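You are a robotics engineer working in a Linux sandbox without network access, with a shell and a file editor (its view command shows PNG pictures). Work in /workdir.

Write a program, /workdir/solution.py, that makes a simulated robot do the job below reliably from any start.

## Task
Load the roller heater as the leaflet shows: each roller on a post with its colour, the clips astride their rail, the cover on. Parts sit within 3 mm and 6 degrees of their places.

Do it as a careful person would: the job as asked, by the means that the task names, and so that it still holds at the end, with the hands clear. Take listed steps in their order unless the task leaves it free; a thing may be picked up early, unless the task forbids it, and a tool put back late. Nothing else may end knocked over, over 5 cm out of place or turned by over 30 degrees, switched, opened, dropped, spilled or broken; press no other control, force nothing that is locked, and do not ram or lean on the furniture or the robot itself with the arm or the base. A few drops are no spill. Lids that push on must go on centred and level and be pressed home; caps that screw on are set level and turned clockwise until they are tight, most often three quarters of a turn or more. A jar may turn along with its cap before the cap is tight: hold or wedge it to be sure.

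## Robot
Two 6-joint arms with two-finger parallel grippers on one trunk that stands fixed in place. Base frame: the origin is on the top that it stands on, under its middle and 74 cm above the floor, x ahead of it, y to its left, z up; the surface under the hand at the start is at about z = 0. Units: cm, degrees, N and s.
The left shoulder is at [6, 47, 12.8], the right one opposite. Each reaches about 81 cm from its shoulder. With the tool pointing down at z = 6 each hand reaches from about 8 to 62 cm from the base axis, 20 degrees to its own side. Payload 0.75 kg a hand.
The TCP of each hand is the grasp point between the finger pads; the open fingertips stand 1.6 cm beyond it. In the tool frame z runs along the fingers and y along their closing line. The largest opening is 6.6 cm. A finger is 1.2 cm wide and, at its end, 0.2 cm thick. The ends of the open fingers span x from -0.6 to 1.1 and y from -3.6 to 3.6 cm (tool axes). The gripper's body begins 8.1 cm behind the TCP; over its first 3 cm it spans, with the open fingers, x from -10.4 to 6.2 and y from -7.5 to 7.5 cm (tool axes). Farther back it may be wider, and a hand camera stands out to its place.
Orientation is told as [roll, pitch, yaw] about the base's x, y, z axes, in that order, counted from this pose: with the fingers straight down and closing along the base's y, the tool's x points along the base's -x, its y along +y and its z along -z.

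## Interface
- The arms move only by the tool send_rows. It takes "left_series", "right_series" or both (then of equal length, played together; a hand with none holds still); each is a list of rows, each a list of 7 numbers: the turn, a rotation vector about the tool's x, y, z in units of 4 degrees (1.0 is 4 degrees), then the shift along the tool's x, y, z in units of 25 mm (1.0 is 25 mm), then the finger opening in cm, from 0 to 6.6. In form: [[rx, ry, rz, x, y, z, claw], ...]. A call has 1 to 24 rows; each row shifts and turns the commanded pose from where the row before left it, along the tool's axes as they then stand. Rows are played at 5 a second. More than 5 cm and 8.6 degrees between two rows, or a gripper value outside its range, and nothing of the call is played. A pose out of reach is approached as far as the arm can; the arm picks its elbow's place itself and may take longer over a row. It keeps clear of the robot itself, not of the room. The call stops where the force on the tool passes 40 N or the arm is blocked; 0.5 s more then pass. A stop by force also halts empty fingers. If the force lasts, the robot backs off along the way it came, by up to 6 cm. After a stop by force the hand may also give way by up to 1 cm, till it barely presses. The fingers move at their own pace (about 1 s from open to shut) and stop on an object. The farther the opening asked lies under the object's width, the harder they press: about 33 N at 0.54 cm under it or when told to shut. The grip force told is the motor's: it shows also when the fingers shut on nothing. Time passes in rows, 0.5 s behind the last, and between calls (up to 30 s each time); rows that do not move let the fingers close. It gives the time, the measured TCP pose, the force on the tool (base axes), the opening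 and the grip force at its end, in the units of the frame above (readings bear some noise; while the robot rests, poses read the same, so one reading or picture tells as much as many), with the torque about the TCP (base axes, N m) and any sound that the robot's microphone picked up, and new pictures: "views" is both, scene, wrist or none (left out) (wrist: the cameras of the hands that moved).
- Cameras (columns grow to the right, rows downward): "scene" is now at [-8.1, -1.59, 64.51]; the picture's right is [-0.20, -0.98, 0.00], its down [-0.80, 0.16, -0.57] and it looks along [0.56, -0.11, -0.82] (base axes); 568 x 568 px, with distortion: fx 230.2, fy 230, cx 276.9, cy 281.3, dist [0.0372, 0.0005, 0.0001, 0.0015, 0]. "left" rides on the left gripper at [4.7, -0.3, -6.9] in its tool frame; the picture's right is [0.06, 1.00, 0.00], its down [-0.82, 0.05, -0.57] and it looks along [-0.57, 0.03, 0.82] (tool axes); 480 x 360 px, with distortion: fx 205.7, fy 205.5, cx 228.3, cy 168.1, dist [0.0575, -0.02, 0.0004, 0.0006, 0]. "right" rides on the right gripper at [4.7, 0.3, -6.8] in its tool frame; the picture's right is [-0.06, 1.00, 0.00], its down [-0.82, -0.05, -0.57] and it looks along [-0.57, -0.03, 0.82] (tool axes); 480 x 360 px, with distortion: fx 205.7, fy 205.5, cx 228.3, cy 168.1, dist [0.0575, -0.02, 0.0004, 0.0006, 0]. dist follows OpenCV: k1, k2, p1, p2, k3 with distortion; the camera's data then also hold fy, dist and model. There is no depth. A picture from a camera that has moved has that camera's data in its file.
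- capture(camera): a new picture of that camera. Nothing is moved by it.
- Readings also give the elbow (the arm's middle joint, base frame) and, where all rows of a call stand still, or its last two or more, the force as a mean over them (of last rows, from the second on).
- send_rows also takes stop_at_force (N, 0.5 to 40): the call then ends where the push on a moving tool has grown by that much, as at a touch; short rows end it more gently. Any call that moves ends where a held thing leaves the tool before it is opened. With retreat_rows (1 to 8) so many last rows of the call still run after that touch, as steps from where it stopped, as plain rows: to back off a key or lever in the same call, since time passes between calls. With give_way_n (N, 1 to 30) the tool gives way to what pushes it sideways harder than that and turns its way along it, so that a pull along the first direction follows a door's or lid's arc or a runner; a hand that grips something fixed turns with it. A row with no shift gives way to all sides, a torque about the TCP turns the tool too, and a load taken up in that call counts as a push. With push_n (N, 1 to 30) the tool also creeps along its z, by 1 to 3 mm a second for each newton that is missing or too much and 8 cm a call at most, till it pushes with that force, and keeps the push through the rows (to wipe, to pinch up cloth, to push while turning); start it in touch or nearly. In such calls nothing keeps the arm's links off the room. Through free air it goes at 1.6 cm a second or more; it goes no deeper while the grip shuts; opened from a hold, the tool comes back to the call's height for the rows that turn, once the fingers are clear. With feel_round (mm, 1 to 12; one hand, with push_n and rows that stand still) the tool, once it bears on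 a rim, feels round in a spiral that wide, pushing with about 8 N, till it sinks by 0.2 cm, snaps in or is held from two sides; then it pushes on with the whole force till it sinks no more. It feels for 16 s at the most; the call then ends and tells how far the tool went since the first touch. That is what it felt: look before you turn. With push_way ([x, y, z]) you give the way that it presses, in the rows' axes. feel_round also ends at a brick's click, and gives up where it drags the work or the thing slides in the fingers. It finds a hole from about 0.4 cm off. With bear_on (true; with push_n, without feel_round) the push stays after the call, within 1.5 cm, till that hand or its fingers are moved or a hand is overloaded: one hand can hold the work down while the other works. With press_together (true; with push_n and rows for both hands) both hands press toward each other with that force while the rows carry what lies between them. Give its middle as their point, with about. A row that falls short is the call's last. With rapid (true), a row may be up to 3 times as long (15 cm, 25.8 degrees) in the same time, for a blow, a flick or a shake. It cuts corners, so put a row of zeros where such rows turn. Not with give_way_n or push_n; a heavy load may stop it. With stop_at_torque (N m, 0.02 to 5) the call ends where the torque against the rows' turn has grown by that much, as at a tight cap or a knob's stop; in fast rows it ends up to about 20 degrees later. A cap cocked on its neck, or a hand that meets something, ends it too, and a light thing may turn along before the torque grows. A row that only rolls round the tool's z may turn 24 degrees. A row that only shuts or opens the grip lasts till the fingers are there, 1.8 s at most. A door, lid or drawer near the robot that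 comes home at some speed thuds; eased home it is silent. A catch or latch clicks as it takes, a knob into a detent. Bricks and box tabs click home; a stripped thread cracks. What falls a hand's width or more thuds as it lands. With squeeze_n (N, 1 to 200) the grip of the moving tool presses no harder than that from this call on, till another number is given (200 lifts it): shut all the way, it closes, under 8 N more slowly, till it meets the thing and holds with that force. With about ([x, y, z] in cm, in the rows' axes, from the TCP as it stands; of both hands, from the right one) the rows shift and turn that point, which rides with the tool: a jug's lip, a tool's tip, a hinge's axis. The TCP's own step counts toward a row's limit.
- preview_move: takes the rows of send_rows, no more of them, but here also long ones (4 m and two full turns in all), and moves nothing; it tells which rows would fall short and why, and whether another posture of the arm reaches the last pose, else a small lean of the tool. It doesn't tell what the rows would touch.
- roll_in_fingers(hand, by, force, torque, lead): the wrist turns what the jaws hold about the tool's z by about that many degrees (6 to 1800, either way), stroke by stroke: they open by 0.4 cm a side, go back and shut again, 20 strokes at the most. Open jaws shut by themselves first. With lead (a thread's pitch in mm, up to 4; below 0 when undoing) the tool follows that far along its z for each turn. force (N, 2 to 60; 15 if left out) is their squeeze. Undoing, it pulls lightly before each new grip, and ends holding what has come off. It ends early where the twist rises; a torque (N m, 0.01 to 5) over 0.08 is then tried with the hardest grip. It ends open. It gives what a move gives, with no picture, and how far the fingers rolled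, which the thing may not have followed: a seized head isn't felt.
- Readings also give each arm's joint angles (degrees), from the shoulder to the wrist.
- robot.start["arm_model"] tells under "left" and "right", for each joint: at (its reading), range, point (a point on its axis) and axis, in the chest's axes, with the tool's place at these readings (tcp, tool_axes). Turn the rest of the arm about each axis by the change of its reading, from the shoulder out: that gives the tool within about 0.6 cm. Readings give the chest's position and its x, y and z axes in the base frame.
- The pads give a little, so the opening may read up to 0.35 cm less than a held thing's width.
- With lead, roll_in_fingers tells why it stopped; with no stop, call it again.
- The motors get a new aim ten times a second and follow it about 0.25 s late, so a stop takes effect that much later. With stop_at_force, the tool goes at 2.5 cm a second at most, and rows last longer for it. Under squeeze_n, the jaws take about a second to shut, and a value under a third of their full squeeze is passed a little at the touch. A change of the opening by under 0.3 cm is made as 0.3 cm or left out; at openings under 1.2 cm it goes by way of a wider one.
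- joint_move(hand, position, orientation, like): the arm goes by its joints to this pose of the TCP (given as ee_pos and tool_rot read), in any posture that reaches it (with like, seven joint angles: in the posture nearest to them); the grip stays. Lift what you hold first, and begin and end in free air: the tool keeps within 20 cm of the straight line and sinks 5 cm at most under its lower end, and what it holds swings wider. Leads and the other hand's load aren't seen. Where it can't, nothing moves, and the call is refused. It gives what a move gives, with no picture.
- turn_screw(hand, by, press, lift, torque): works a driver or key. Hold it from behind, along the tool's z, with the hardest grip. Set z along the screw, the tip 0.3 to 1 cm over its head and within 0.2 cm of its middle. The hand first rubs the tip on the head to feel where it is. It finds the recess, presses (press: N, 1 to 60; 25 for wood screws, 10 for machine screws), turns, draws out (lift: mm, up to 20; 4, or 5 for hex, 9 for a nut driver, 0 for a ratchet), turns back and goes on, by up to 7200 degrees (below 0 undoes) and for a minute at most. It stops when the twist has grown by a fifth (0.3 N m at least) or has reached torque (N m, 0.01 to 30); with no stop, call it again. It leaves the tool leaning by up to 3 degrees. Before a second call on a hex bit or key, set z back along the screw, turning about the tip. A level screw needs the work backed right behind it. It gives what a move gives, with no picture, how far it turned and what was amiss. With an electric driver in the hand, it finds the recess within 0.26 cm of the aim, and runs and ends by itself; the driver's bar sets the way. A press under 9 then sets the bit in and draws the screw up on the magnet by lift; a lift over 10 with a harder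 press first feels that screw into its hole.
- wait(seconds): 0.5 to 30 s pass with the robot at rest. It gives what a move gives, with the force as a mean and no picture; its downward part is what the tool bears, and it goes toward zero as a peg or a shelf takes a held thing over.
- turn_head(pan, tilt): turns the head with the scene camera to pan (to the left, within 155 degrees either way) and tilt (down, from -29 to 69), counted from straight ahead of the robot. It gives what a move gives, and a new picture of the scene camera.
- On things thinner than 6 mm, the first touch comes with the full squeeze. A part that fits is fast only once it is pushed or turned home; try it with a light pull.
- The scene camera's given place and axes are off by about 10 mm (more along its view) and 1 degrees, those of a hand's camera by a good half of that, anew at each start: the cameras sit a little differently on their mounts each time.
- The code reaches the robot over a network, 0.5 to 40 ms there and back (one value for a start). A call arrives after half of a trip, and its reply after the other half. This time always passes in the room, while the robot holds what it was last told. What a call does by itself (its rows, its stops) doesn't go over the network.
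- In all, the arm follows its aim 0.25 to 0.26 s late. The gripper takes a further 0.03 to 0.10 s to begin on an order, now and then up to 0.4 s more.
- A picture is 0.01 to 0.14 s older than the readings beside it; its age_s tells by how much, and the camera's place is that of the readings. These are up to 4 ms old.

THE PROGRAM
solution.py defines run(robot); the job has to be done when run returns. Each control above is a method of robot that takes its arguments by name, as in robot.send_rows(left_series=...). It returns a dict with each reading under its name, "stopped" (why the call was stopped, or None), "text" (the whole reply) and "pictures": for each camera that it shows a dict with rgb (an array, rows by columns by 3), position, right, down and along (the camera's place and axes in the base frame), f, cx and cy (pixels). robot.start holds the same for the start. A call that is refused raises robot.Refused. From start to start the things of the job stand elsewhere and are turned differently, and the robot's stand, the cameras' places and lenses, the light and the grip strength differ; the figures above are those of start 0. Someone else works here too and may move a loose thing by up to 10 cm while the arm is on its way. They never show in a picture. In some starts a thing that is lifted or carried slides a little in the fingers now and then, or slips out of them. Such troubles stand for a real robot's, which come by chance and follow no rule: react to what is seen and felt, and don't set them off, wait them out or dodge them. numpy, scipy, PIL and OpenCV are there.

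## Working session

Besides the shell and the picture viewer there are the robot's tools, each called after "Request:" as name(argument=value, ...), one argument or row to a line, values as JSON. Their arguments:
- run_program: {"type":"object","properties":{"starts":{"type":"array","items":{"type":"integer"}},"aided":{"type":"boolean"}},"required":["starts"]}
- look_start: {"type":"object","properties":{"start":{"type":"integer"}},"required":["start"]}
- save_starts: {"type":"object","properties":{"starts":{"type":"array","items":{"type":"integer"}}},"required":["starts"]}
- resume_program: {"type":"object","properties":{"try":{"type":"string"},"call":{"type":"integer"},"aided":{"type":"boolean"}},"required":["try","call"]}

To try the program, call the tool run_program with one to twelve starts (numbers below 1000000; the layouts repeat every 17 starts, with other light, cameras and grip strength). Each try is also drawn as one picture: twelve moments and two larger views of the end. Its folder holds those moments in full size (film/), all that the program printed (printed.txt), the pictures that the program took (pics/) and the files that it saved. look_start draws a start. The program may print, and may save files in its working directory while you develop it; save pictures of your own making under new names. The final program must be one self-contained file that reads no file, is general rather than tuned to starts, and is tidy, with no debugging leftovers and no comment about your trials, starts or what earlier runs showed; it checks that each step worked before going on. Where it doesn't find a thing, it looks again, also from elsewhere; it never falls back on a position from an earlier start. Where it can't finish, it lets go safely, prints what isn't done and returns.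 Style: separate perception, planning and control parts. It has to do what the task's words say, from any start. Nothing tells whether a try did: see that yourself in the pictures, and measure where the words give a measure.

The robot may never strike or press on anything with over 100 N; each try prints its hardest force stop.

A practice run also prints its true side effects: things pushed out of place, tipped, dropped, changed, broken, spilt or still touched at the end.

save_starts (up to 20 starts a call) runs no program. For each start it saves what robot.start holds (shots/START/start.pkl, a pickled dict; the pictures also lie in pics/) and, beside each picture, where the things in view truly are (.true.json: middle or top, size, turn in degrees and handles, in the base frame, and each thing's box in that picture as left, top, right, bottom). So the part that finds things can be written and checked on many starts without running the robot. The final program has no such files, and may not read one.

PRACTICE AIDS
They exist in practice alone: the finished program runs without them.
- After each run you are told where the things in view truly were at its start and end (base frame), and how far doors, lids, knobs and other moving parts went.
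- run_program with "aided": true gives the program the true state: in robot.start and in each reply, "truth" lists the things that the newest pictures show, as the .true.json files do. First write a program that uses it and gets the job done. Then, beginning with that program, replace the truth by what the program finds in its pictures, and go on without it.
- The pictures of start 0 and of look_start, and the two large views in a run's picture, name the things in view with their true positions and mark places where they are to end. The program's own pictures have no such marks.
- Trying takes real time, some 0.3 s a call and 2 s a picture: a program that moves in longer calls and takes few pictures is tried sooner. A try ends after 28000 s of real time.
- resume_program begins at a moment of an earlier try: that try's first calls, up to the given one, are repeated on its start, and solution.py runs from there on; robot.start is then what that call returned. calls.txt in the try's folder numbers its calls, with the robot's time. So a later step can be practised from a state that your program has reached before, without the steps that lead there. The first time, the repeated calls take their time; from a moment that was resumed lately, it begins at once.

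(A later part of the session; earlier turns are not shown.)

```bash
cd /workdir; cat src/90_job.py | head -420
```

```text
FINGERTIP = np.array([0.3, 0.0, 1.75])
SIDESTEPS = (0.0, 0.13, -0.13, 0.25, -0.25)  # along the rail, for each try at a clip
DECK_POINTS = np.array(list(itertools.product(np.arange(-13, 13.1, 0.5), np.arange(-7, 7.1, 0.5), [DECK_TOP])))


class Scout:
    """Moves the cameras about to find the heater and the parts, one hand over the table at a time."""

    def __init__(self, robot, table):
        self.robot, self.table, self.out = robot, table, set(HANDS)
        self.arms = {hand: Arm(robot, hand) for hand in HANDS}
        self.models = {hand: arm.model for hand, arm in self.arms.items()}
        self.calibrated, self.heater_lost = False, False

    def park(self, hand):
        arm = self.arms[hand]
        arm.rise(CARRY, FINGERTIP)
        arm.travel(tool_pose((24, 45 * SIDE[hand], 26)))
        self.out.discard(hand)

    def park_both(self):
        for hand in sorted(self.out):
            self.park(hand)

    def take_turn(self, hand):
        for other in self.out - {hand}:
            self.park(other)
        self.out.add(hand)
        return self.arms[hand]

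    def look(self, arm):
        view = arm.look()
        if self.calibrated:
            self.table.bare |= looks_like_wood(view, CELLS)
        return view

    def look_from(self, hand, tool):
        arm = self.take_turn(hand)
        arm.opening = FULLY_OPEN
        arm.travel(tool)
        return self.look(arm)

    # ---- The heater ----

    def locate_heater(self):
        """Find the heater with the head's camera, the hands out of the way."""
        self.park_both()
        for pan, tilt in ((0, 58), (-20, 52), (20, 52), (0, 45)):
            picture = self.robot.turn_head(pan=pan, tilt=tilt)["pictures"]["scene"]
            fit = find_heater(View(picture, read_camera_pose(picture), SCENE_DOUBT), self.table.loaded)
            if fit:
                self.table.heater = on_table(fit.pose)
                return
        raise Setback("the heater is not to be seen")

    def regain_heater(self):
        """Find the heater with the head's camera, then closely with that of an empty hand."""
        self.locate_heater()
        table = self.table
        for hand in (hand for hand in HANDS if not table.hold or hand != table.hold.hand):
            for tool in heater_vantages(self.models[hand], table.heater, 3):
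                fit = find_heater(self.look_from(hand, tool), table.loaded, table.heater, 5, 15)
                if fit:
                    table.heater, self.heater_lost = on_table(fit.pose), False
                    return
        raise Setback("the hands' cameras did not find the heater")

    def calibrate(self):
        """Learn where the cameras sit and how far the joints' readings are off, from views of the heater."""
        table, sightings = self.table, []
        self.locate_heater()
        for hand, arm in self.arms.items():
            arm.model.reset()
            arm.goal = arm.tool
            arm.settle()
            if not arm.model.fit_mount(self.robot.start["pictures"][hand], self.robot.start[hand + "_gripper_width"]):
                arm.model.fit_mount(arm.picture(), arm.width)
        for hand in HANDS:
            for tool in heater_vantages(self.models[hand], table.heater, 6):
                fit = find_heater(self.look_from(hand, tool), table.loaded, table.heater, 7, 15)
                if fit:
                    sightings.append((hand, self.arms[hand].q, fit))
        if min(sum(hand == sighting[0] for sighting in sightings) for hand in HANDS) < 4:
            raise Setback("the hands' cameras did not find the heater")
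        table.heater, misses = calibrate(self.models, sightings, table.heater)
        for arm in self.arms.values():
            arm.goal, arm.model.doubt = arm.tool, CAMERA_DOUBT
        if misses.max() > 5:
            raise Setback("the views of the heater disagree")
        self.calibrated = True

    def sight_heater(self, view, loaded):
        """Make sure that the heater still is where it was. Returns its pose as this view has it."""
        table, was = self.table, self.table.heater
        fit = fit_heater(view, loaded, was) or find_heater(view, loaded, was, 12, 35)
        if not fit:
            self.heater_lost = True
            raise Setback("the heater is not where it was")
        table.heater = on_table(fit.pose)
        if apart(table.heater, was) > 1.5:
            raise Setback("the heater has moved")
        return fit.pose

    # ---- The parts ----

    def note_standing(self, view):
        table = self.table
        for kind in table.missing():
            for place, doubt in find_standing(view.without(kind.stuff, table.things()), kind):
                if not table.on_heater(place[:3, 3]):
                    table.note(Part(kind, place, doubt))

    def examine(self, kind, point):
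        """Look from several sides for a part that lies any way up near a point. Returns the views."""
        views = [self.look_from(hand, tool) for hand, tool in stations_round(self.models, point)]
        things = self.table.things(self.table.loose)
        place = find_fallen([view.without(kind.stuff, things) for view in views], kind, point, things)
        if place is not None:
            self.table.note(Part(kind, place))
        for view in views:
            self.note_standing(view)
        return views

    def best_lead(self, views, examined):
        """The (kind, point) at which most views show a missing part's colour that nothing known explains."""
        table, leads = self.table, []
        for kind, view in itertools.product(table.missing(), views):
            view = view.without(kind.stuff, table.things(table.loose))
            leads += [(kind, point) for floor in (FOOT, AMONG_POSTS) for point in find_stains(view, kind, floor)
                      if table.on_heater(point) == (floor == AMONG_POSTS)
                      and all(np.linalg.norm(point - other) > 2.5 for other in examined)]
        return max(leads, key=lambda lead: sum(np.linalg.norm(lead[1] - point) < 3 for _, point in leads), default=None)

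    def survey(self):
        """Look over the table, first where a part was lost, until every part that is still needed is known."""
        table, examined = self.table, []
        lost, table.lost = table.lost, None
        views = self.examine(*lost) if lost else []
        for stations in ([], *survey_rounds(self.models)):
            for hand, tool in stations:
                if table.missing():
                    views.append(self.look_from(hand, tool))
                    self.note_standing(views[-1])
            for _ in range(3):
                lead = self.best_lead(views[-8:], examined)
                if lead:
                    examined.append(lead[1])
                    self.examine(*lead)

    def sight_part(self, arm, part, radius, swing):
        """Look at a loose part again and make sure that it still is where it was."""
        view, was = self.look(arm), part.place
        fit = find_part(view, part.kind, was, radius, swing, self.table.things())
        if not fit:
            self.table.lose(part.kind, was)
            self.note_standing(view)
            raise Setback(f"a {part.kind.name} is not where it was")
        part.seen_at(right_way_up([view], part.kind, fit.pose, 0.6))
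        if apart(part.place, was) > 1.0 or part.place[:3, 2] @ was[:3, 2] < 0.9:
            raise Setback(f"a {part.kind.name} has moved")

    def sight_hold(self, arm, hold):
        """Look at the part in the hand. Returns the view with that part masked, or None if it isn't recognised."""
        view, was, kind = self.look(arm), hold.grasp, hold.kind
        if arm.width < 0.4:
            raise Setback(f"the {kind.name} has slipped out of the hand")
        fit = find_held(view, kind, arm.tool, was, self.table.things())
        if not fit or abs(arm.width - was.width) > 0.4:
            hold.held_by(was._replace(makeshift=True))
            return None
        hold.held_by(was._replace(tool=inverse(fit.pose) @ arm.tool))
        if differ(hold.grasp.tool, was.tool, 0.8, 8):
            raise Setback(f"the {kind.name} has shifted in the hand")
        view.mask(apply(fit.pose, kind.shape.points[kind.shape.stuff != CLEAR]), convex=True)
        return view

    def sight_seated(self, arm, move):
        """How the part sits in the frame of its seat, or None if it isn't to be seen there."""
        table, kind, view = self.table, move.part.kind, self.look(arm)
        fit = kind is not COVER and fit_heater(view, table.loaded | {move.slot}, table.heater)
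        heater = fit.pose if fit else table.heater
        fit = find_seated(view, kind, heater @ move.place, [(heater_shape(table.loaded), heater)])
        if not fit and kind is not COVER:
            self.sight_heater(view, table.loaded)
        return inverse(heater @ move.place) @ fit.pose if fit else None


class Job:
    """Moves the parts one by one, and takes stock after every step.

    unchecked   the move whose part may be on its seat but has not been seen there yet
    felt        how high over its seat that part was felt to stop
    attempt     the tool pose that the present step is meant to reach
    faults      what is amiss with parts that could not be set right, by slot
    """

    def __init__(self, robot):
        self.robot, self.table = robot, Table()
        self.scout = Scout(robot, self.table)
        self.planner = Planner(self.scout.models, self.table)
        self.unchecked, self.felt, self.attempt = None, np.inf, None
        self.repairs, self.faults = Counter(), {}

    # ---- Picking ----

    def grip(self, arm, kind, grasp, place):
        """Come down on a part and close the fingers on it."""
        if arm.lower(place @ grasp.tool, grasp.pinch, way_up=way_up(place @ grasp.tool)) > 0.6:
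            raise Setback(f"the fingers did not get down to the {kind.name}")
        arm.set_fingers(0.0)
        if abs(arm.width - grasp.width) > 0.4:
            raise Setback(f"the fingers missed the {kind.name}")
        self.table.hold, self.table.lost = Hold(kind, arm.hand, grasp, place), None

    def lift(self, arm, hold):
        place = arm.tool @ hold.place
        arm.rise(aloft(hold.kind, place)[2, 3], hold.foot)

    def pick(self, arm, move):
        part, grasp, kind = move.part, move.grasp, move.part.kind
        tool = self.attempt = part.place @ move.pick_turn @ grasp.tool
        over = kind.span(part.place)[1] + 1.0 - apply(tool, FINGERTIP)[2]
        rise = max(CARRY + 1 - apply(tool, FINGERTIP)[2], over + 2)
        arm.opening = grasp.width + PICK_MARGIN
        if tilt_of(tool) > 150:
            arm.travel(roomy(arm.hand, shifted(tool, tool[:3, 2] * rise / tool[2, 2])), grasp.pinch)
            self.scout.sight_part(arm, part, 2.0, 12)
        hover = shifted(part.place @ move.pick_turn @ grasp.tool, over * way_up(tool))
        arm.travel(shifted(hover, (rise - over) * Z), grasp.pinch)
        arm.lower(hover, grasp.pinch, within=0.4)
        self.scout.sight_part(arm, part, 1.2, 0)
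        self.table.lose(kind, part.place)
        self.grip(arm, kind, grasp, part.place @ move.pick_turn)
        self.lift(arm, self.table.hold)

    # ---- Placing ----

    def let_go(self, arm, margin):
        self.table.hold = None
        arm.set_fingers(arm.width + margin)
        arm.rise(max(CARRY + 1, apply(arm.tool, FINGERTIP)[2] + 4.5), FINGERTIP)

    def put_down(self, arm, hold, place):
        """Put the held part down on the table."""
        self.attempt = place @ hold.grasp.tool
        arm.travel(aloft(hold.kind, place) @ hold.grasp.tool, hold.foot)
        self.scout.sight_hold(arm, hold)
        arm.lower(shifted(place, 0.6 * Z) @ hold.grasp.tool, hold.foot)
        arm.press(shifted(place, -0.6 * Z) @ hold.grasp.tool, hold.foot, 4)
        arm.relax()
        self.table.note(Part(hold.kind, arm.tool @ hold.place))
        self.let_go(arm, PICK_MARGIN)

    def aim(self, arm, hold, place):
        """Look at the held part and at the heater. Returns the tool's pose with the part in that place."""
        view = self.scout.sight_hold(arm, hold)
        if not view:
            raise Setback(f"the {hold.kind.name} is not in the hand as it should be")
        if hold.kind is COVER:
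            view.unveil(apply(self.table.heater, DECK_POINTS))
        return self.scout.sight_heater(view, self.table.loaded) @ place @ hold.grasp.tool

    def come_over(self, arm, hold, place):
        """Bring the held part down to a look's distance over its post, rail or deck. Returns the aim from there."""
        home = self.aim(arm, hold, place)
        if hold.kind is CLIP:
            arm.lock(shifted(home, 1.3 * Z), hold.foot)
        arm.lower(shifted(home, (hold.kind.entry + 1.1) * Z), hold.foot, within=0.4)
        return self.aim(arm, hold, place)

    def touch_down(self, arm, hold, home):
        """Go down the rest of the way. A clip stays where its teeth first meet the rail, so it needs the most care."""
        if hold.kind is CLIP:
            arm.lock(arm.tool, hold.foot)
        for height in (0.6, 0.25):
            arm.lower(shifted(home, (hold.kind.entry + height) * Z), hold.foot, within=0.25)
            if hold.kind is CLIP:
                arm.centre(home, hold.foot)
        if hold.kind is CLIP:
            arm.lower(shifted(home, (CLIP.entry - 0.25) * Z), hold.foot)

    def enter(self, arm, hold, place):
        """Bring the held part from above onto its post, rail or deck. Returns the tool's pose with the part home."""
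        kind = hold.kind
        for _ in range(4):
            home = self.come_over(arm, hold, place)
            if np.linalg.norm(arm.miss(home, hold.foot)[:2]) < 0.3:
                self.touch_down(arm, hold, home)
                if self.press_to(arm, home, max(kind.entry - 0.9, 0.1), kind.resistance) < 0.35:
                    return home
                arm.relax()
            arm.rise(place[2, 3] + kind.entry + 3, hold.foot)
        raise Setback(f"the {kind.name} does not go into its place")

    def press_to(self, arm, home, height, force):
        """Press the held part down to that height over its seat. Returns the height left."""
        return arm.press(shifted(home, height * Z), self.table.hold.foot, min(force, FIRM))

    def press_home(self, arm, home, extra):
        """Press the held part down until it takes that much more force than it took to slide, and let go."""
        self.press_to(arm, home, 0.35, FIRM)
        self.felt = self.press_to(arm, home, -0.8, max(arm.pushes) + extra) - 0.8
        arm.relax()
        self.let_go(arm, RELEASE_MARGIN)

    def seat(self, arm, hold, move):
        seat = self.table.heater @ move.place
        self.attempt = seat @ hold.grasp.tool
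        arm.travel(aloft(hold.kind, seat) @ hold.grasp.tool, hold.foot)
        self.unchecked, self.felt = move, np.inf
        sidestep = SIDESTEPS[self.repairs[move.slot]] if hold.kind is CLIP else 0
        self.press_home(arm, self.enter(arm, hold, move.place @ upright(0, sidestep)), 6)

    def draw_off(self, arm, hold):
        """Take the held clip off the rail again: once its teeth stand on a divider, no push brings it home."""
        clear = shifted(arm.tool, (DECK_TOP + CLIP.entry + 0.6 - apply(arm.tool, hold.foot)[2]) * Z)
        if arm.rock_up(clear, hold.foot, self.table.heater[:3, 0]) > 0.5:
            raise Setback("the clip does not come off its rail")
        self.unchecked = None
        self.lift(arm, hold)

    def check_seated(self, move):
        """See that the part that was put in last sits home, and set it right if it doesn't."""
        arm, table, kind = self.scout.take_turn(move.hand), self.table, move.part.kind
        seat = table.heater @ move.place
        if apart(arm.tool, seat @ move.grasp.tool) > 2 or arm.opening < move.grasp.width:
            arm.opening = move.grasp.width + RELEASE_MARGIN
            arm.travel(shifted(seat @ move.grasp.tool, 6.5 * Z), move.grasp.pinch)
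        sits = self.scout.sight_seated(arm, move)
        if sits is None:
            self.unchecked = None
            table.lose(kind, seat)
            raise Setback(f"the {kind.name} is not on its seat")
        self.faults.pop(move.slot, None)
        high, lean = (0.55, 1.6 * kind.lean) if abs(self.felt) < 0.25 else (0.3, kind.lean)
        if sits[2, 3] > high or tilt_of(sits) > lean:
            self.faults[move.slot] = f"is {sits[2, 3]:.1f} cm high and tilted by {tilt_of(sits):.0f} degrees"
        if move.slot not in self.faults or self.repairs[move.slot] + 1 == len(SIDESTEPS):
            table.loaded, self.unchecked = table.loaded | {move.slot}, None
            return
        self.repairs[move.slot] += 1
        if kind is COVER:
            table.loose, self.unchecked = [Part(kind, seat @ sits)], None
            return
        seat = table.heater @ move.place
        self.grip(arm, kind, move.grasp, shifted(seat, sits[:3, 3] @ seat[:3, :3].T))
        if kind is CLIP:
            self.draw_off(arm, table.hold)
        else:
            self.press_home(arm, seat @ move.grasp.tool, 12)

    # ---- The whole job ----

    def engaged(self, arm, hold):
        """Whether the held part is on its post or rail already."""
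        if not self.unchecked:
            return False
        x, y, z = apply(inverse(self.table.heater @ self.unchecked.place) @ arm.tool, hold.foot)
        return np.hypot(x, y) < 1.0 and z < hold.kind.entry - 0.55

    def recover(self):
        """Find out whether a hand still holds its part, and bring the hands up to where they can move freely."""
        for hand in sorted(self.scout.out):
            arm, hold = self.scout.arms[hand], self.table.hold
            if hold and hold.hand == hand:
                arm.set_fingers(0.0)
                if arm.width < 0.4:
                    self.table.lose(hold.kind, arm.tool @ hold.place, 15)
                elif not self.engaged(arm, hold):
                    self.unchecked = None
                    self.lift(arm, hold)
                    arm.settle()
                    continue
            if arm.opening == 0:
                self.let_go(arm, RELEASE_MARGIN)
            arm.rise(CARRY + 1, FINGERTIP)
            arm.settle()

    def move_a_part(self):
        """Pick up the next part, or place the one that is held."""
        table, move = self.table, self.planner.next_move()
        if not move and not table.hold:
            table.loose = []
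            raise Setback("no hand can bring the next part to its place")
        arm = self.scout.take_turn(move.hand if move else table.hold.hand)
        if not table.hold:
            self.pick(arm, move)
        elif move and move.slot is not None:
            self.seat(arm, table.hold, move)
        else:
            self.put_down(arm, table.hold, move.place if move else table.hold.origin)

    def advance(self):
        """Take the next step."""
        table, scout = self.table, self.scout
        if not scout.calibrated:
            scout.calibrate()
        elif scout.heater_lost:
            scout.regain_heater()
        elif self.unchecked:
            self.check_seated(self.unchecked)
        elif not table.hold and table.missing() and (table.lost or not table.candidates()):
            scout.survey()
            if not table.candidates():
                raise Setback("not found: " + ", ".join(kind.name for kind in table.missing()))
        else:
            self.move_a_part()

    def work(self):
        """Take steps until the heater is loaded or the steps lead nowhere."""
        setbacks, steps, shaken = Counter(), 0, False
        while self.table.open_slots() and steps < 50 and max(setbacks.values(), default=0) < 5:
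            done, steps, self.attempt = len(self.table.loaded), steps + 1, None
            try:
                if shaken:
                    self.recover()
                    shaken = False
                self.advance()
            except (Setback, self.robot.Refused) as setback:
                print(setback)
```

```bash
cd /workdir; sed -n 420,460p src/90_job.py; cat src/10_geometry.py; cat src/70_plan.py
```

```text
                print(setback)
                setbacks[str(setback)] += 1
                self.table.mishaps += [] if self.attempt is None else [self.attempt]
                shaken = True
            if len(self.table.loaded) > done:
                setbacks, steps = Counter(), 0

    def wind_up(self):
        """Put down what is still held, take the hands clear, and tell what isn't done."""
        for _ in range(4):
            try:
                self.recover()
                hold = self.table.hold
                if hold:
                    self.put_down(self.scout.take_turn(hold.hand), hold, hold.origin)
                self.scout.park_both()
                break
            except (Setback, self.robot.Refused) as setback:
                print(setback)
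        for kind, count in self.table.needed().items():
            print(f"not done: {count} x {kind.name} not in place")
        for slot, fault in self.faults.items():
            print(f"not done: a {SLOTS[slot][0].name} {fault}")


def run(robot):
    job = Job(robot)
    try:
        job.work()
    finally:
        job.wind_up()
"""Load a hot-roller heater: rollers on their posts, clips on the rail, cover on.

The file has four parts:
  geometry    poses, the arm's kinematics and the shapes of the things
  perception  finding things in pictures and fitting their edges; calibration
  planning    choosing a hand, a grasp and, where no hand reaches both ends, a stopover
  control     moving the arms, picking, seating, checking, and the job itself
Lengths are in cm and angles in degrees. A pose is a 4 x 4 matrix.
"""
import contextlib
import copy
import functools
import itertools
from collections import Counter, namedtuple

import cv2
import numpy as np
from scipy.optimize import least_squares
from scipy.spatial.transform import Rotation

# =============================================================================
# Geometry
# =============================================================================

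X, Y, Z = np.eye(3)
HANDS = ("left", "right")
SIDE = {"left": 1, "right": -1}
TOOL_DOWN = np.diag([-1.0, 1.0, -1.0])


def unit(v):
    return v / np.maximum(np.linalg.norm(v, axis=-1, keepdims=True), 1e-9)


def wrap(angle, period=360):
    return (angle + period / 2) % period - period / 2


def turn(axis, angle):
    """The rotation about axis 0, 1 or 2."""
    c, s = np.cos(np.radians(angle)), np.sin(np.radians(angle))
    i, j = (axis + 1) % 3, (axis + 2) % 3
    R = np.eye(3)
    R[i, i], R[i, j], R[j, i], R[j, j] = c, -s, s, c
    return R


def pose(R=np.eye(3), p=(0, 0, 0)):
    T = np.eye(4)
    T[:3, :3], T[:3, 3] = R, p
    return T


def upright(x, y, z=0.0, yaw=0.0):
    return pose(turn(2, yaw), (x, y, z))


def inverse(T):
    return pose(T[:3, :3].T, -T[:3, :3].T @ T[:3, 3])


def apply(T, points):
    return np.asarray(points, float) @ T[:3, :3].T + T[:3, 3]


def shifted(T, by):
    """One pose, or a stack of them, moved without turning."""
    return T + pose(p=by) - np.eye(4)


def turned_about(T, R, pivot):
    return pose(R, pivot - R @ pivot) @ T


def yaw_of(T):
    return np.degrees(np.arctan2(T[1, 0], T[0, 0]))


def tilt_of(T):
    return np.degrees(np.arccos(np.clip(T[2, 2], -1, 1)))


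def on_table(T):
    return upright(*T[:2, 3], 0, yaw_of(T))


def apart(A, B):
    """The distance between two poses, seen from above."""
    return np.linalg.norm(A[:2, 3] - B[:2, 3])


def from_twist(x):
    """A pose from a rotation vector (radians) and a shift."""
    return pose(Rotation.from_rotvec(x[:3]).as_matrix(), x[3:])


def to_twist(T):
    return np.r_[Rotation.from_matrix(T[:3, :3]).as_rotvec(), T[:3, 3]]


def differ(A, B, distance, angle):
    change = to_twist(inverse(A) @ B)
    return np.linalg.norm(change[3:]) > distance or np.linalg.norm(change[:3]) > np.radians(angle)


def adjoint(T):
    """Carries a small twist from the frame T into the frame that T is given in."""
    R = T[:3, :3]
    return np.block([[R, np.zeros((3, 3))], [np.cross(T[:3, 3], R.T).T, R]])


def spread(turns, shifts):
    """The covariance of a twist with these deviations about and along the axes."""
    return np.diag(np.r_[np.radians(turns) * np.ones(3), np.multiply(shifts, np.ones(3))] ** 2)


# ---- The arm ----------------------------------------------------------------

UPPER_ARM, FOREARM, WRIST_TO_TCP = np.array([6.0, 0.0, 30.0]), 30.0, 19.97
FLANGE = turn(1, 90)


def shoulder(hand):
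    return np.array([6.0, 47.0 * SIDE[hand], 12.8])


def forward_kinematics(hand, q):
    upper = turn(2, q[0]) @ turn(1, q[1])
    fore = upper @ turn(1, q[2] - 90)
    R = fore @ turn(0, q[3]) @ turn(1, q[4]) @ turn(0, q[5]) @ FLANGE
    return pose(R, shoulder(hand) + upper @ UPPER_ARM + fore[:, 0] * FOREARM + R[:, 2] * WRIST_TO_TCP)


def inverse_kinematics(hand, T):
    """The joint angles for one tool pose or for a stack of them; out of reach the arm is straight."""
    wrist = T[..., :3, 3] - T[..., :3, 2] * WRIST_TO_TCP - shoulder(hand)
    x, y, z = np.moveaxis(wrist, -1, 0)
    upper, crook = np.linalg.norm(UPPER_ARM), np.arctan2(UPPER_ARM[0], UPPER_ARM[2])
    bend = np.arccos(np.clip((x * x + y * y + z * z - upper ** 2 - FOREARM ** 2) / (2 * upper * FOREARM), -1, 1))
    rise = np.arctan2(z, np.hypot(x, y)) + np.arctan2(FOREARM * np.sin(bend), upper + FOREARM * np.cos(bend))
    a1, dip = np.arctan2(y, x), bend - rise
    ahead = np.stack([np.cos(a1) * np.cos(dip), np.sin(a1) * np.cos(dip), -np.sin(dip)], -1)
    across = np.stack([-np.sin(a1), np.cos(a1), 0 * a1], -1)
    M = np.stack([ahead, across, np.cross(ahead, across)], -2) @ T[..., :3, :3] @ FLANGE.T
    return np.degrees(np.stack([a1, np.pi / 2 - crook - rise, bend + crook,
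                                np.arctan2(M[..., 1, 0], -M[..., 2, 0]),
                                np.arccos(np.clip(M[..., 0, 0], -1, 1)),
                                np.arctan2(M[..., 0, 1], M[..., 0, 2])], -1))


def tool_pose(position, yaw=0.0, pitch=0.0):
    """Fingers down, turned by yaw, then pitched so that they point away from the camera's side."""
    return pose(turn(2, yaw) @ turn(1, -pitch) @ TOOL_DOWN, position)


def read_tool_pose(reply, hand):
    R = Rotation.from_euler("xyz", reply[hand + "_tool_rot"], degrees=True).as_matrix()
    return pose(R @ TOOL_DOWN, reply[hand + "_ee_pos"])


def read_camera_pose(picture):
    u, _, vt = np.linalg.svd(np.array([picture["right"], picture["down"], picture["along"]]).T)
    return pose(u @ vt, picture["position"])


# =============================================================================
# Planning
# =============================================================================

CARRY = 13.5  # the height of a carried part's lowest point
FULLY_OPEN, PICK_MARGIN, RELEASE_MARGIN = 6.6, 1.8, 0.7
RELAY_COST = 5.0
SIDE_ROOM = 59.5  # how far to either side the arms may go, since a wall may stand beside the table
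LOWEST_JOINTS, HIGHEST_JOINTS = np.array([-130, -90, 27, -95, 20, -160]), np.array([130, 62, 158, 95, 119, 160])
WIDE_AIMS = ((30, 20), (30, 42), (45, 26))
FURTHER_AIMS = ((16, 8), (44, 4), (46, 46), (18, 30), (30, 56), (54, 14))

# A part goes to a slot, with its place in the heater's frame, or to a place on the table, with no slot.
Move = namedtuple("Move", "cost hand part grasp pick_turn slot place")


def reaches(q):
    return ((q > LOWEST_JOINTS) & (q < HIGHEST_JOINTS)).all(-1)


def carried(tools, points):
    """Points of the tool's frame, for a stack of tool poses."""
    return points @ np.swapaxes(tools[..., :3, :3], -1, -2) + tools[..., None, :3, 3]


def outreach(points):
    """How far the hand reaches toward the leaflet, which leans at the back of the table."""
    return (points[..., 0] - 0.5 * points[..., 2]).max(-1) - 46


def trespass(hand, tools):
    """By how much the arm comes too near to a side wall or to the robot itself, for a stack of tool poses."""
    bearing, lean = np.radians(np.moveaxis(inverse_kinematics(hand, tools), -1, 0)[:2])
    elbow, body = shoulder(hand)[1] + UPPER_ARM[2] * np.sin(lean) * np.sin(bearing), carried(tools, HAND_BODY)
    aside = np.maximum(np.abs(elbow) + 3.5, np.abs(body[..., 1]).max(-1)) - SIDE_ROOM
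    return np.maximum(aside, 0) + 3 * np.maximum(1.5 - clearance(body, ROBOT).min(-1), 0)


def roomy(hand, tool):
    """The tool's pose, shifted on the level as little as will give the arm room."""
    shifts = grid(9, 1.5)
    costs = 10 * trespass(hand, np.array([shifted(tool, by) for by in shifts])) + np.linalg.norm(shifts, axis=1)
    return shifted(tool, shifts[costs.argmin()])


def within_reach(model, tool, pivot):
    """The tool's pose, leant toward the shoulder about the pivot as far as the arm needs it."""
    axis = unit(np.cross(Z, shoulder(model.hand) - pivot))
    for angle in np.arange(0, 20, 0.5):
        leant = turned_about(tool, Rotation.from_rotvec(np.radians(angle) * axis).as_matrix(), pivot)
        if model.joints(leant)[2] > LOWEST_JOINTS[2]:
            break
    return leant


def swing(model, start, end):
    """Poses on an arc round the shoulder, turning as the joints do on their straight way."""
    first, last, centre = model.joints(start), model.joints(end), shoulder(model.hand)
    a, b = (np.array([np.hypot(x, y), np.arctan2(y, x), z]) for x, y, z in (T[:3, 3] - centre for T in (start, end)))

    def pose_at(t):
        radius, bearing, z = a + t * (b - a)
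        return pose(model.tool(first + t * (last - first))[:3, :3],
                    centre + [radius * np.cos(bearing), radius * np.sin(bearing), z])

    step = 20 * max((to_twist(inverse(pose_at(t)) @ pose_at(t + 0.05)) for t in (0, 0.5, 0.95)), key=np.linalg.norm)
    count = int(max(np.linalg.norm(step[3:]) / 3.0, np.degrees(np.linalg.norm(step[:3])) / 7.0)) + 1
    return [roomy(model.hand, pose_at(k / count)) for k in range(1, count)] + [end]


def aloft(kind, place):
    """The pose at which a part is carried over a place."""
    return shifted(place, max(CARRY - kind.span(place)[0], 0) * Z)


def way_up(tool):
    """The way up between the fingers, scaled to rise by 1."""
    way = Z - tool[2, 1] * tool[:3, 1]
    return way / way[2]


# ---- Where to look from -----------------------------------------------------

def vantages(model, aims, heights, pitches, ahead):
    """Tool poses that the arm reaches and from which its camera sees one of the aims, with their joint angles."""
    tools = []
    for aim, yaw, pitch, height in itertools.product(aims, range(0, 360, 15), pitches, heights):
        tool = tool_pose((0, 0, height), yaw, pitch)
        eye, ray = apply(tool, model.mount[:3, 3]), tool[:3, :3] @ [-ahead, 0, 1]
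        tools.append(shifted(tool, aim - eye - ray * (aim[2] - eye[2]) / ray[2]))
    tools = np.array(tools)
    q, points = model.joints(tools), carried(tools, hand_points(FULLY_OPEN))
    clear = (clearance(points, ROBOT).min(-1) > 3) & (outreach(points) < 0) & (trespass(model.hand, tools) == 0)
    good = reaches(q) & (q[:, 2] > 36) & (np.abs(q[:, 5]) < 110) & clear
    return tools[good], q[good]


def varied_vantages(model, aims, heights, count):
    """Vantages in postures that differ as much as they can."""
    tools, q = vantages(model, aims, heights, (-8, 4, 16, 28), 0.4)
    if not len(tools):
        return []
    spaced = q * [1, 1, 1, 2, 1, 0.5]
    gaps, chosen = -np.linalg.norm(spaced - spaced.mean(0), axis=1), []
    for _ in range(min(count, len(tools))):
        chosen.append(gaps.argmax())
        gaps = np.linalg.norm(spaced[:, None] - spaced[chosen], axis=2).min(1)
    return [tools[k] for k in chosen[:1] + sorted(chosen[1:], key=lambda k: q[k, 5])]


def heater_vantages(model, heater, count):
    return varied_vantages(model, apply(heater, [(x, 0, DECK_TOP) for x in (-5, 0, 5)]), (17, 23), count)


def stations_round(models, point):
    """A few (hand, tool pose) from which a point is seen from several sides."""
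    hand = "left" if point[1] > 0 else "right"
    return [(hand, tool) for tool in varied_vantages(models[hand], [point], [max(17, point[2] + 9)], 4)]


def survey_rounds(models):
    """Lists of (hand, tool pose) that cover the table, first coarsely, then closely."""
    for height, aims in itertools.product((26, 19), (WIDE_AIMS, FURTHER_AIMS)):
        stations = []
        for hand, (x, y) in itertools.product(HANDS, aims):
            tools, q = vantages(models[hand], [np.array([x, y * SIDE[hand], 3.0])], [height], (0, 10, 20, 30), 0.33)
            strain = (q[:, 5] / 90) ** 2 + ramp(q[:, 2], 60, 30) + (1 + tools[:, 2, 2]) * 10
            stations += [(hand, tools[k]) for k in np.argsort(strain)[:1]]
        yield stations


# ---- What to move, and how --------------------------------------------------

def share_in_sight(model, tools, points):
    """The share of the points that the camera sees beside the fingers, for a stack of tool poses."""
    seen = (points - carried(tools, model.mount[None, :3, 3])) @ tools[..., :3, :3]
    ahead, aside = -seen[..., 0] / seen[..., 2], np.abs(seen[..., 1]) / seen[..., 2]
    return ((ahead > -0.05) & (ahead < 0.4) & (aside < 0.9)).mean(-1)


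def posture_costs(model, tools, rises, landmarks):
    """The cost to the arm of these tool poses, and of rising from them, first clear, then to carry."""
    low, clear, carrying = (model.joints(shifted(tools, rise * Z)) for rise in (0, *rises))
    cost = 2 * ramp(carrying[:, 2], 45, 11) ** 2 + 2 * ramp(clear[:, 2], 45, 22) ** 2
    cost += (low[:, 5] / 160) ** 2 + ramp(carrying[:, 4], 112, 120) + 50 * (carrying[:, 4] > 122)
    cost += 10 * np.max([trespass(model.hand, shifted(tools, rise * Z)) for rise in (0, rises[1])], 0)
    for rise in rises if landmarks is not None else ():
        cost += 1.5 * np.exp(-8 * share_in_sight(model, shifted(tools, rise * Z), landmarks))
    return np.where(reaches(low) & reaches(clear), cost, np.inf)


def best_move(part, picks, puts, slot, place):
    total = picks.min(2) + puts.min(2)
    best = hand, grasp = np.unravel_index(total.argmin(), total.shape)
    pick_turn, put_turn = (part.kind.turns[costs[best].argmin()] for costs in (picks, puts))
    return Move(total[best], HANDS[hand], part, part.grasps[grasp], pick_turn, slot, place @ put_turn)


def cheapest(moves):
    return min((move for move in moves if move and np.isfinite(move.cost)), key=lambda move: move.cost, default=None)


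class Planner:
    """Chooses the next move. Costs are arrays by hand, grasp and turn, infinite where a thing can't be done."""

    def __init__(self, models, table):
        self.models, self.table, self.slot = models, table, None

    def site_costs(self, kind, grasps, place, prisms, seated=False):
        """The costs of holding a part at a place."""
        tools = place @ kind.turns @ np.array([[grasp.tool] for grasp in grasps])
        tilt, cant = np.degrees(np.arccos(np.clip([-tools[..., 2, 2], np.abs(tools[..., 2, 1])], -1, 1)))
        makeshift = np.array([[grasp.makeshift] for grasp in grasps])
        usable = (tilt < 60) & (cant > 55) & ~(makeshift & seated)
        cost = (makeshift + (tilt / (kind.easy if seated else 35)) ** 2 + ((90 - cant) / 15) ** 2)[usable]
        tools, bottom = tools[usable], kind.span(place)[0]

        margin = RELEASE_MARGIN if seated else PICK_MARGIN
        points = carried(tools, np.array([hand_points(grasp.width + margin) for grasp in grasps])[usable.nonzero()[0]])
        near = [p for p in prisms if np.hypot(*(p[:2] - place[:2, 3])) < 26 + np.hypot(*p[3:5]) + p[5]]
        gap = np.minimum(clearance(points, near), points[..., 2] + 0.3 - min(bottom, FOOT)).min(-1, initial=20)
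        cost += np.where(gap > -0.3, 2 * np.exp(-gap / 0.5), np.inf) + 0.5 * np.maximum(outreach(points) - 1, 0)
        for failed in self.table.mishaps:
            alike = (tools[:, :3, :3] * failed[:3, :3]).sum((1, 2)) > 1 + 2 * np.cos(np.radians(25))
            cost += 2.5 * alike * (np.linalg.norm(tools[:, :3, 3] - failed[:3, 3], axis=1) < 2.5)

        rises = 1 + (kind.entry if seated else 1), max(CARRY - bottom, 2)
        landmarks = apply(self.table.heater, heater_shape(self.table.loaded).points[::3]) if seated else None
        costs = np.full((len(HANDS), *usable.shape), np.inf)
        costs[:, usable] = [cost + posture_costs(self.models[hand], tools, rises, landmarks) for hand in HANDS]
        return costs

    def pick_costs(self, part):
        if part is self.table.hold:
            return np.array([[[0 if hand == part.hand else np.inf]] for hand in HANDS])
        return self.site_costs(part.kind, part.grasps, part.place, self.table.prisms([part]))

    def seat_costs(self, slot, grasps=None, also_loaded=()):
        kind, prisms = SLOTS[slot][0], self.table.prisms(self.table.strays(), also_loaded)
        grasps, seat = grasps or kind.grasps, self.table.seat(slot)
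        costs = self.site_costs(kind, grasps, seat, prisms, seated=True)
        if kind is CLIP:  # a neighbour on the camera's side hides the divider that a clip is aimed by
            sides = -(seat @ kind.turns)[:, :3, 1]
            costs += 0.7 * (clearance(seat[:3, 3] + 3 * sides + 3 * Z, prisms) < 0)
        return costs

    def next_slot(self, picks):
        """The open slot that begins the cheapest order of filling them all, for parts that cost so much to pick."""
        handicap = np.minimum(picks.min(2), picks.min() + RELAY_COST).clip(0, 50)

        @functools.lru_cache(maxsize=None)
        def cost(slot, earlier):
            return min((self.seat_costs(slot, also_loaded=earlier).min(2) + handicap).min(), 100)

        return min(itertools.permutations(self.table.open_slots()),
                   key=lambda order: sum(cost(slot, frozenset(order[:k])) for k, slot in enumerate(order)))[0]

    def bare_places(self, part, attitude, hands, count):
        """Poses on the bare table, clear of everything else and handy for these hands."""
        corners = part.kind.corners(attitude)
        ticks = np.array(list(itertools.product(np.linspace(0, 1, 7), repeat=2)))
        outline = np.c_[corners.min(0)[:2] - 0.7 + ticks * (np.ptp(corners, axis=0)[:2] + 1.4), 0 * ticks[:, 0]]
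        shifts = CELLS[20:-16:4, 24:96:4].reshape(-1, 3)
        shifts = shifts[self.table.is_bare(outline + shifts[:, None]).mean(1) > 0.97]
        room = clearance(outline + shifts[:, None], self.table.prisms([part])).min(1)
        stretch = sum((np.linalg.norm((shifts - shoulder(hand))[:, :2], axis=1) - 42) ** 2 for hand in hands)
        order = np.argsort(stretch / 100 - np.minimum(room, 8) / 3 + ramp(np.linalg.norm(shifts, axis=1), 22, 12))
        return [shifted(attitude, shifts[k]) for k in order[room[order] > 1.0][:count]]

    def stopover(self, part, picks, onward, rests=(np.eye(4),)):
        """The best move to a place on the table from which a further move, with these costs, takes the part on."""
        kind, prisms, moves = part.kind, self.table.prisms([part]), []
        hands = [HANDS[costs.min((1, 2)).argmin()] for costs in (picks, onward)]
        for rest in rests:
            yaws = [0] if kind.round and tilt_of(rest) < 1 else range(0, 180 if tilt_of(rest) < 1 else 360, 45)
            for attitude in turned(rest, yaws):
                for place in self.bare_places(part, attitude, hands, max(24 // len(yaws), 4)):
                    there = self.site_costs(kind, kind.grasps, place, prisms)
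                    puts = self.site_costs(kind, part.grasps, place, prisms) if part is self.table.hold else there
                    move = best_move(part, picks, puts, None, place)
                    moves.append(move._replace(cost=move.cost + RELAY_COST + (there.min(2) + onward.min(2)).min()))
        return cheapest(moves)

    def turn_over(self, part, picks):
        """The best move that lays a part down so that a hand can stand it up from there."""
        tilts = np.array([[180 - tilt_of(grasp.tool)] for grasp in part.kind.grasps])
        onward = np.where(tilts < 56, (tilts / 35) ** 2, np.inf) * np.ones((len(HANDS), 1, 1))
        return self.stopover(part, picks, onward + 0.01 * picks.min((1, 2), keepdims=True).clip(0, 50), part.kind.rests)

    def next_move(self):
        """The next move, or None."""
        table = self.table
        options = sorted(((part, self.pick_costs(part)) for part in table.candidates()), key=lambda o: o[1].min())
        if not table.hold or self.slot not in table.open_slots():
            self.slot = self.next_slot(options[0][1])
        seats = self.seat_costs(self.slot)
        move = cheapest(best_move(part, picks, self.seat_costs(self.slot, part.grasps) if table.hold else seats,
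                                  self.slot, SLOTS[self.slot][1]) for part, picks in options)
        for part, picks in options:
            least = RELAY_COST + picks.min() + seats.min()
            if np.isfinite(least) and (not move or part is options[0][0] and move.cost > least):
                move = cheapest([move, self.stopover(part, picks, seats)]) or self.turn_over(part, picks)
        return move
```

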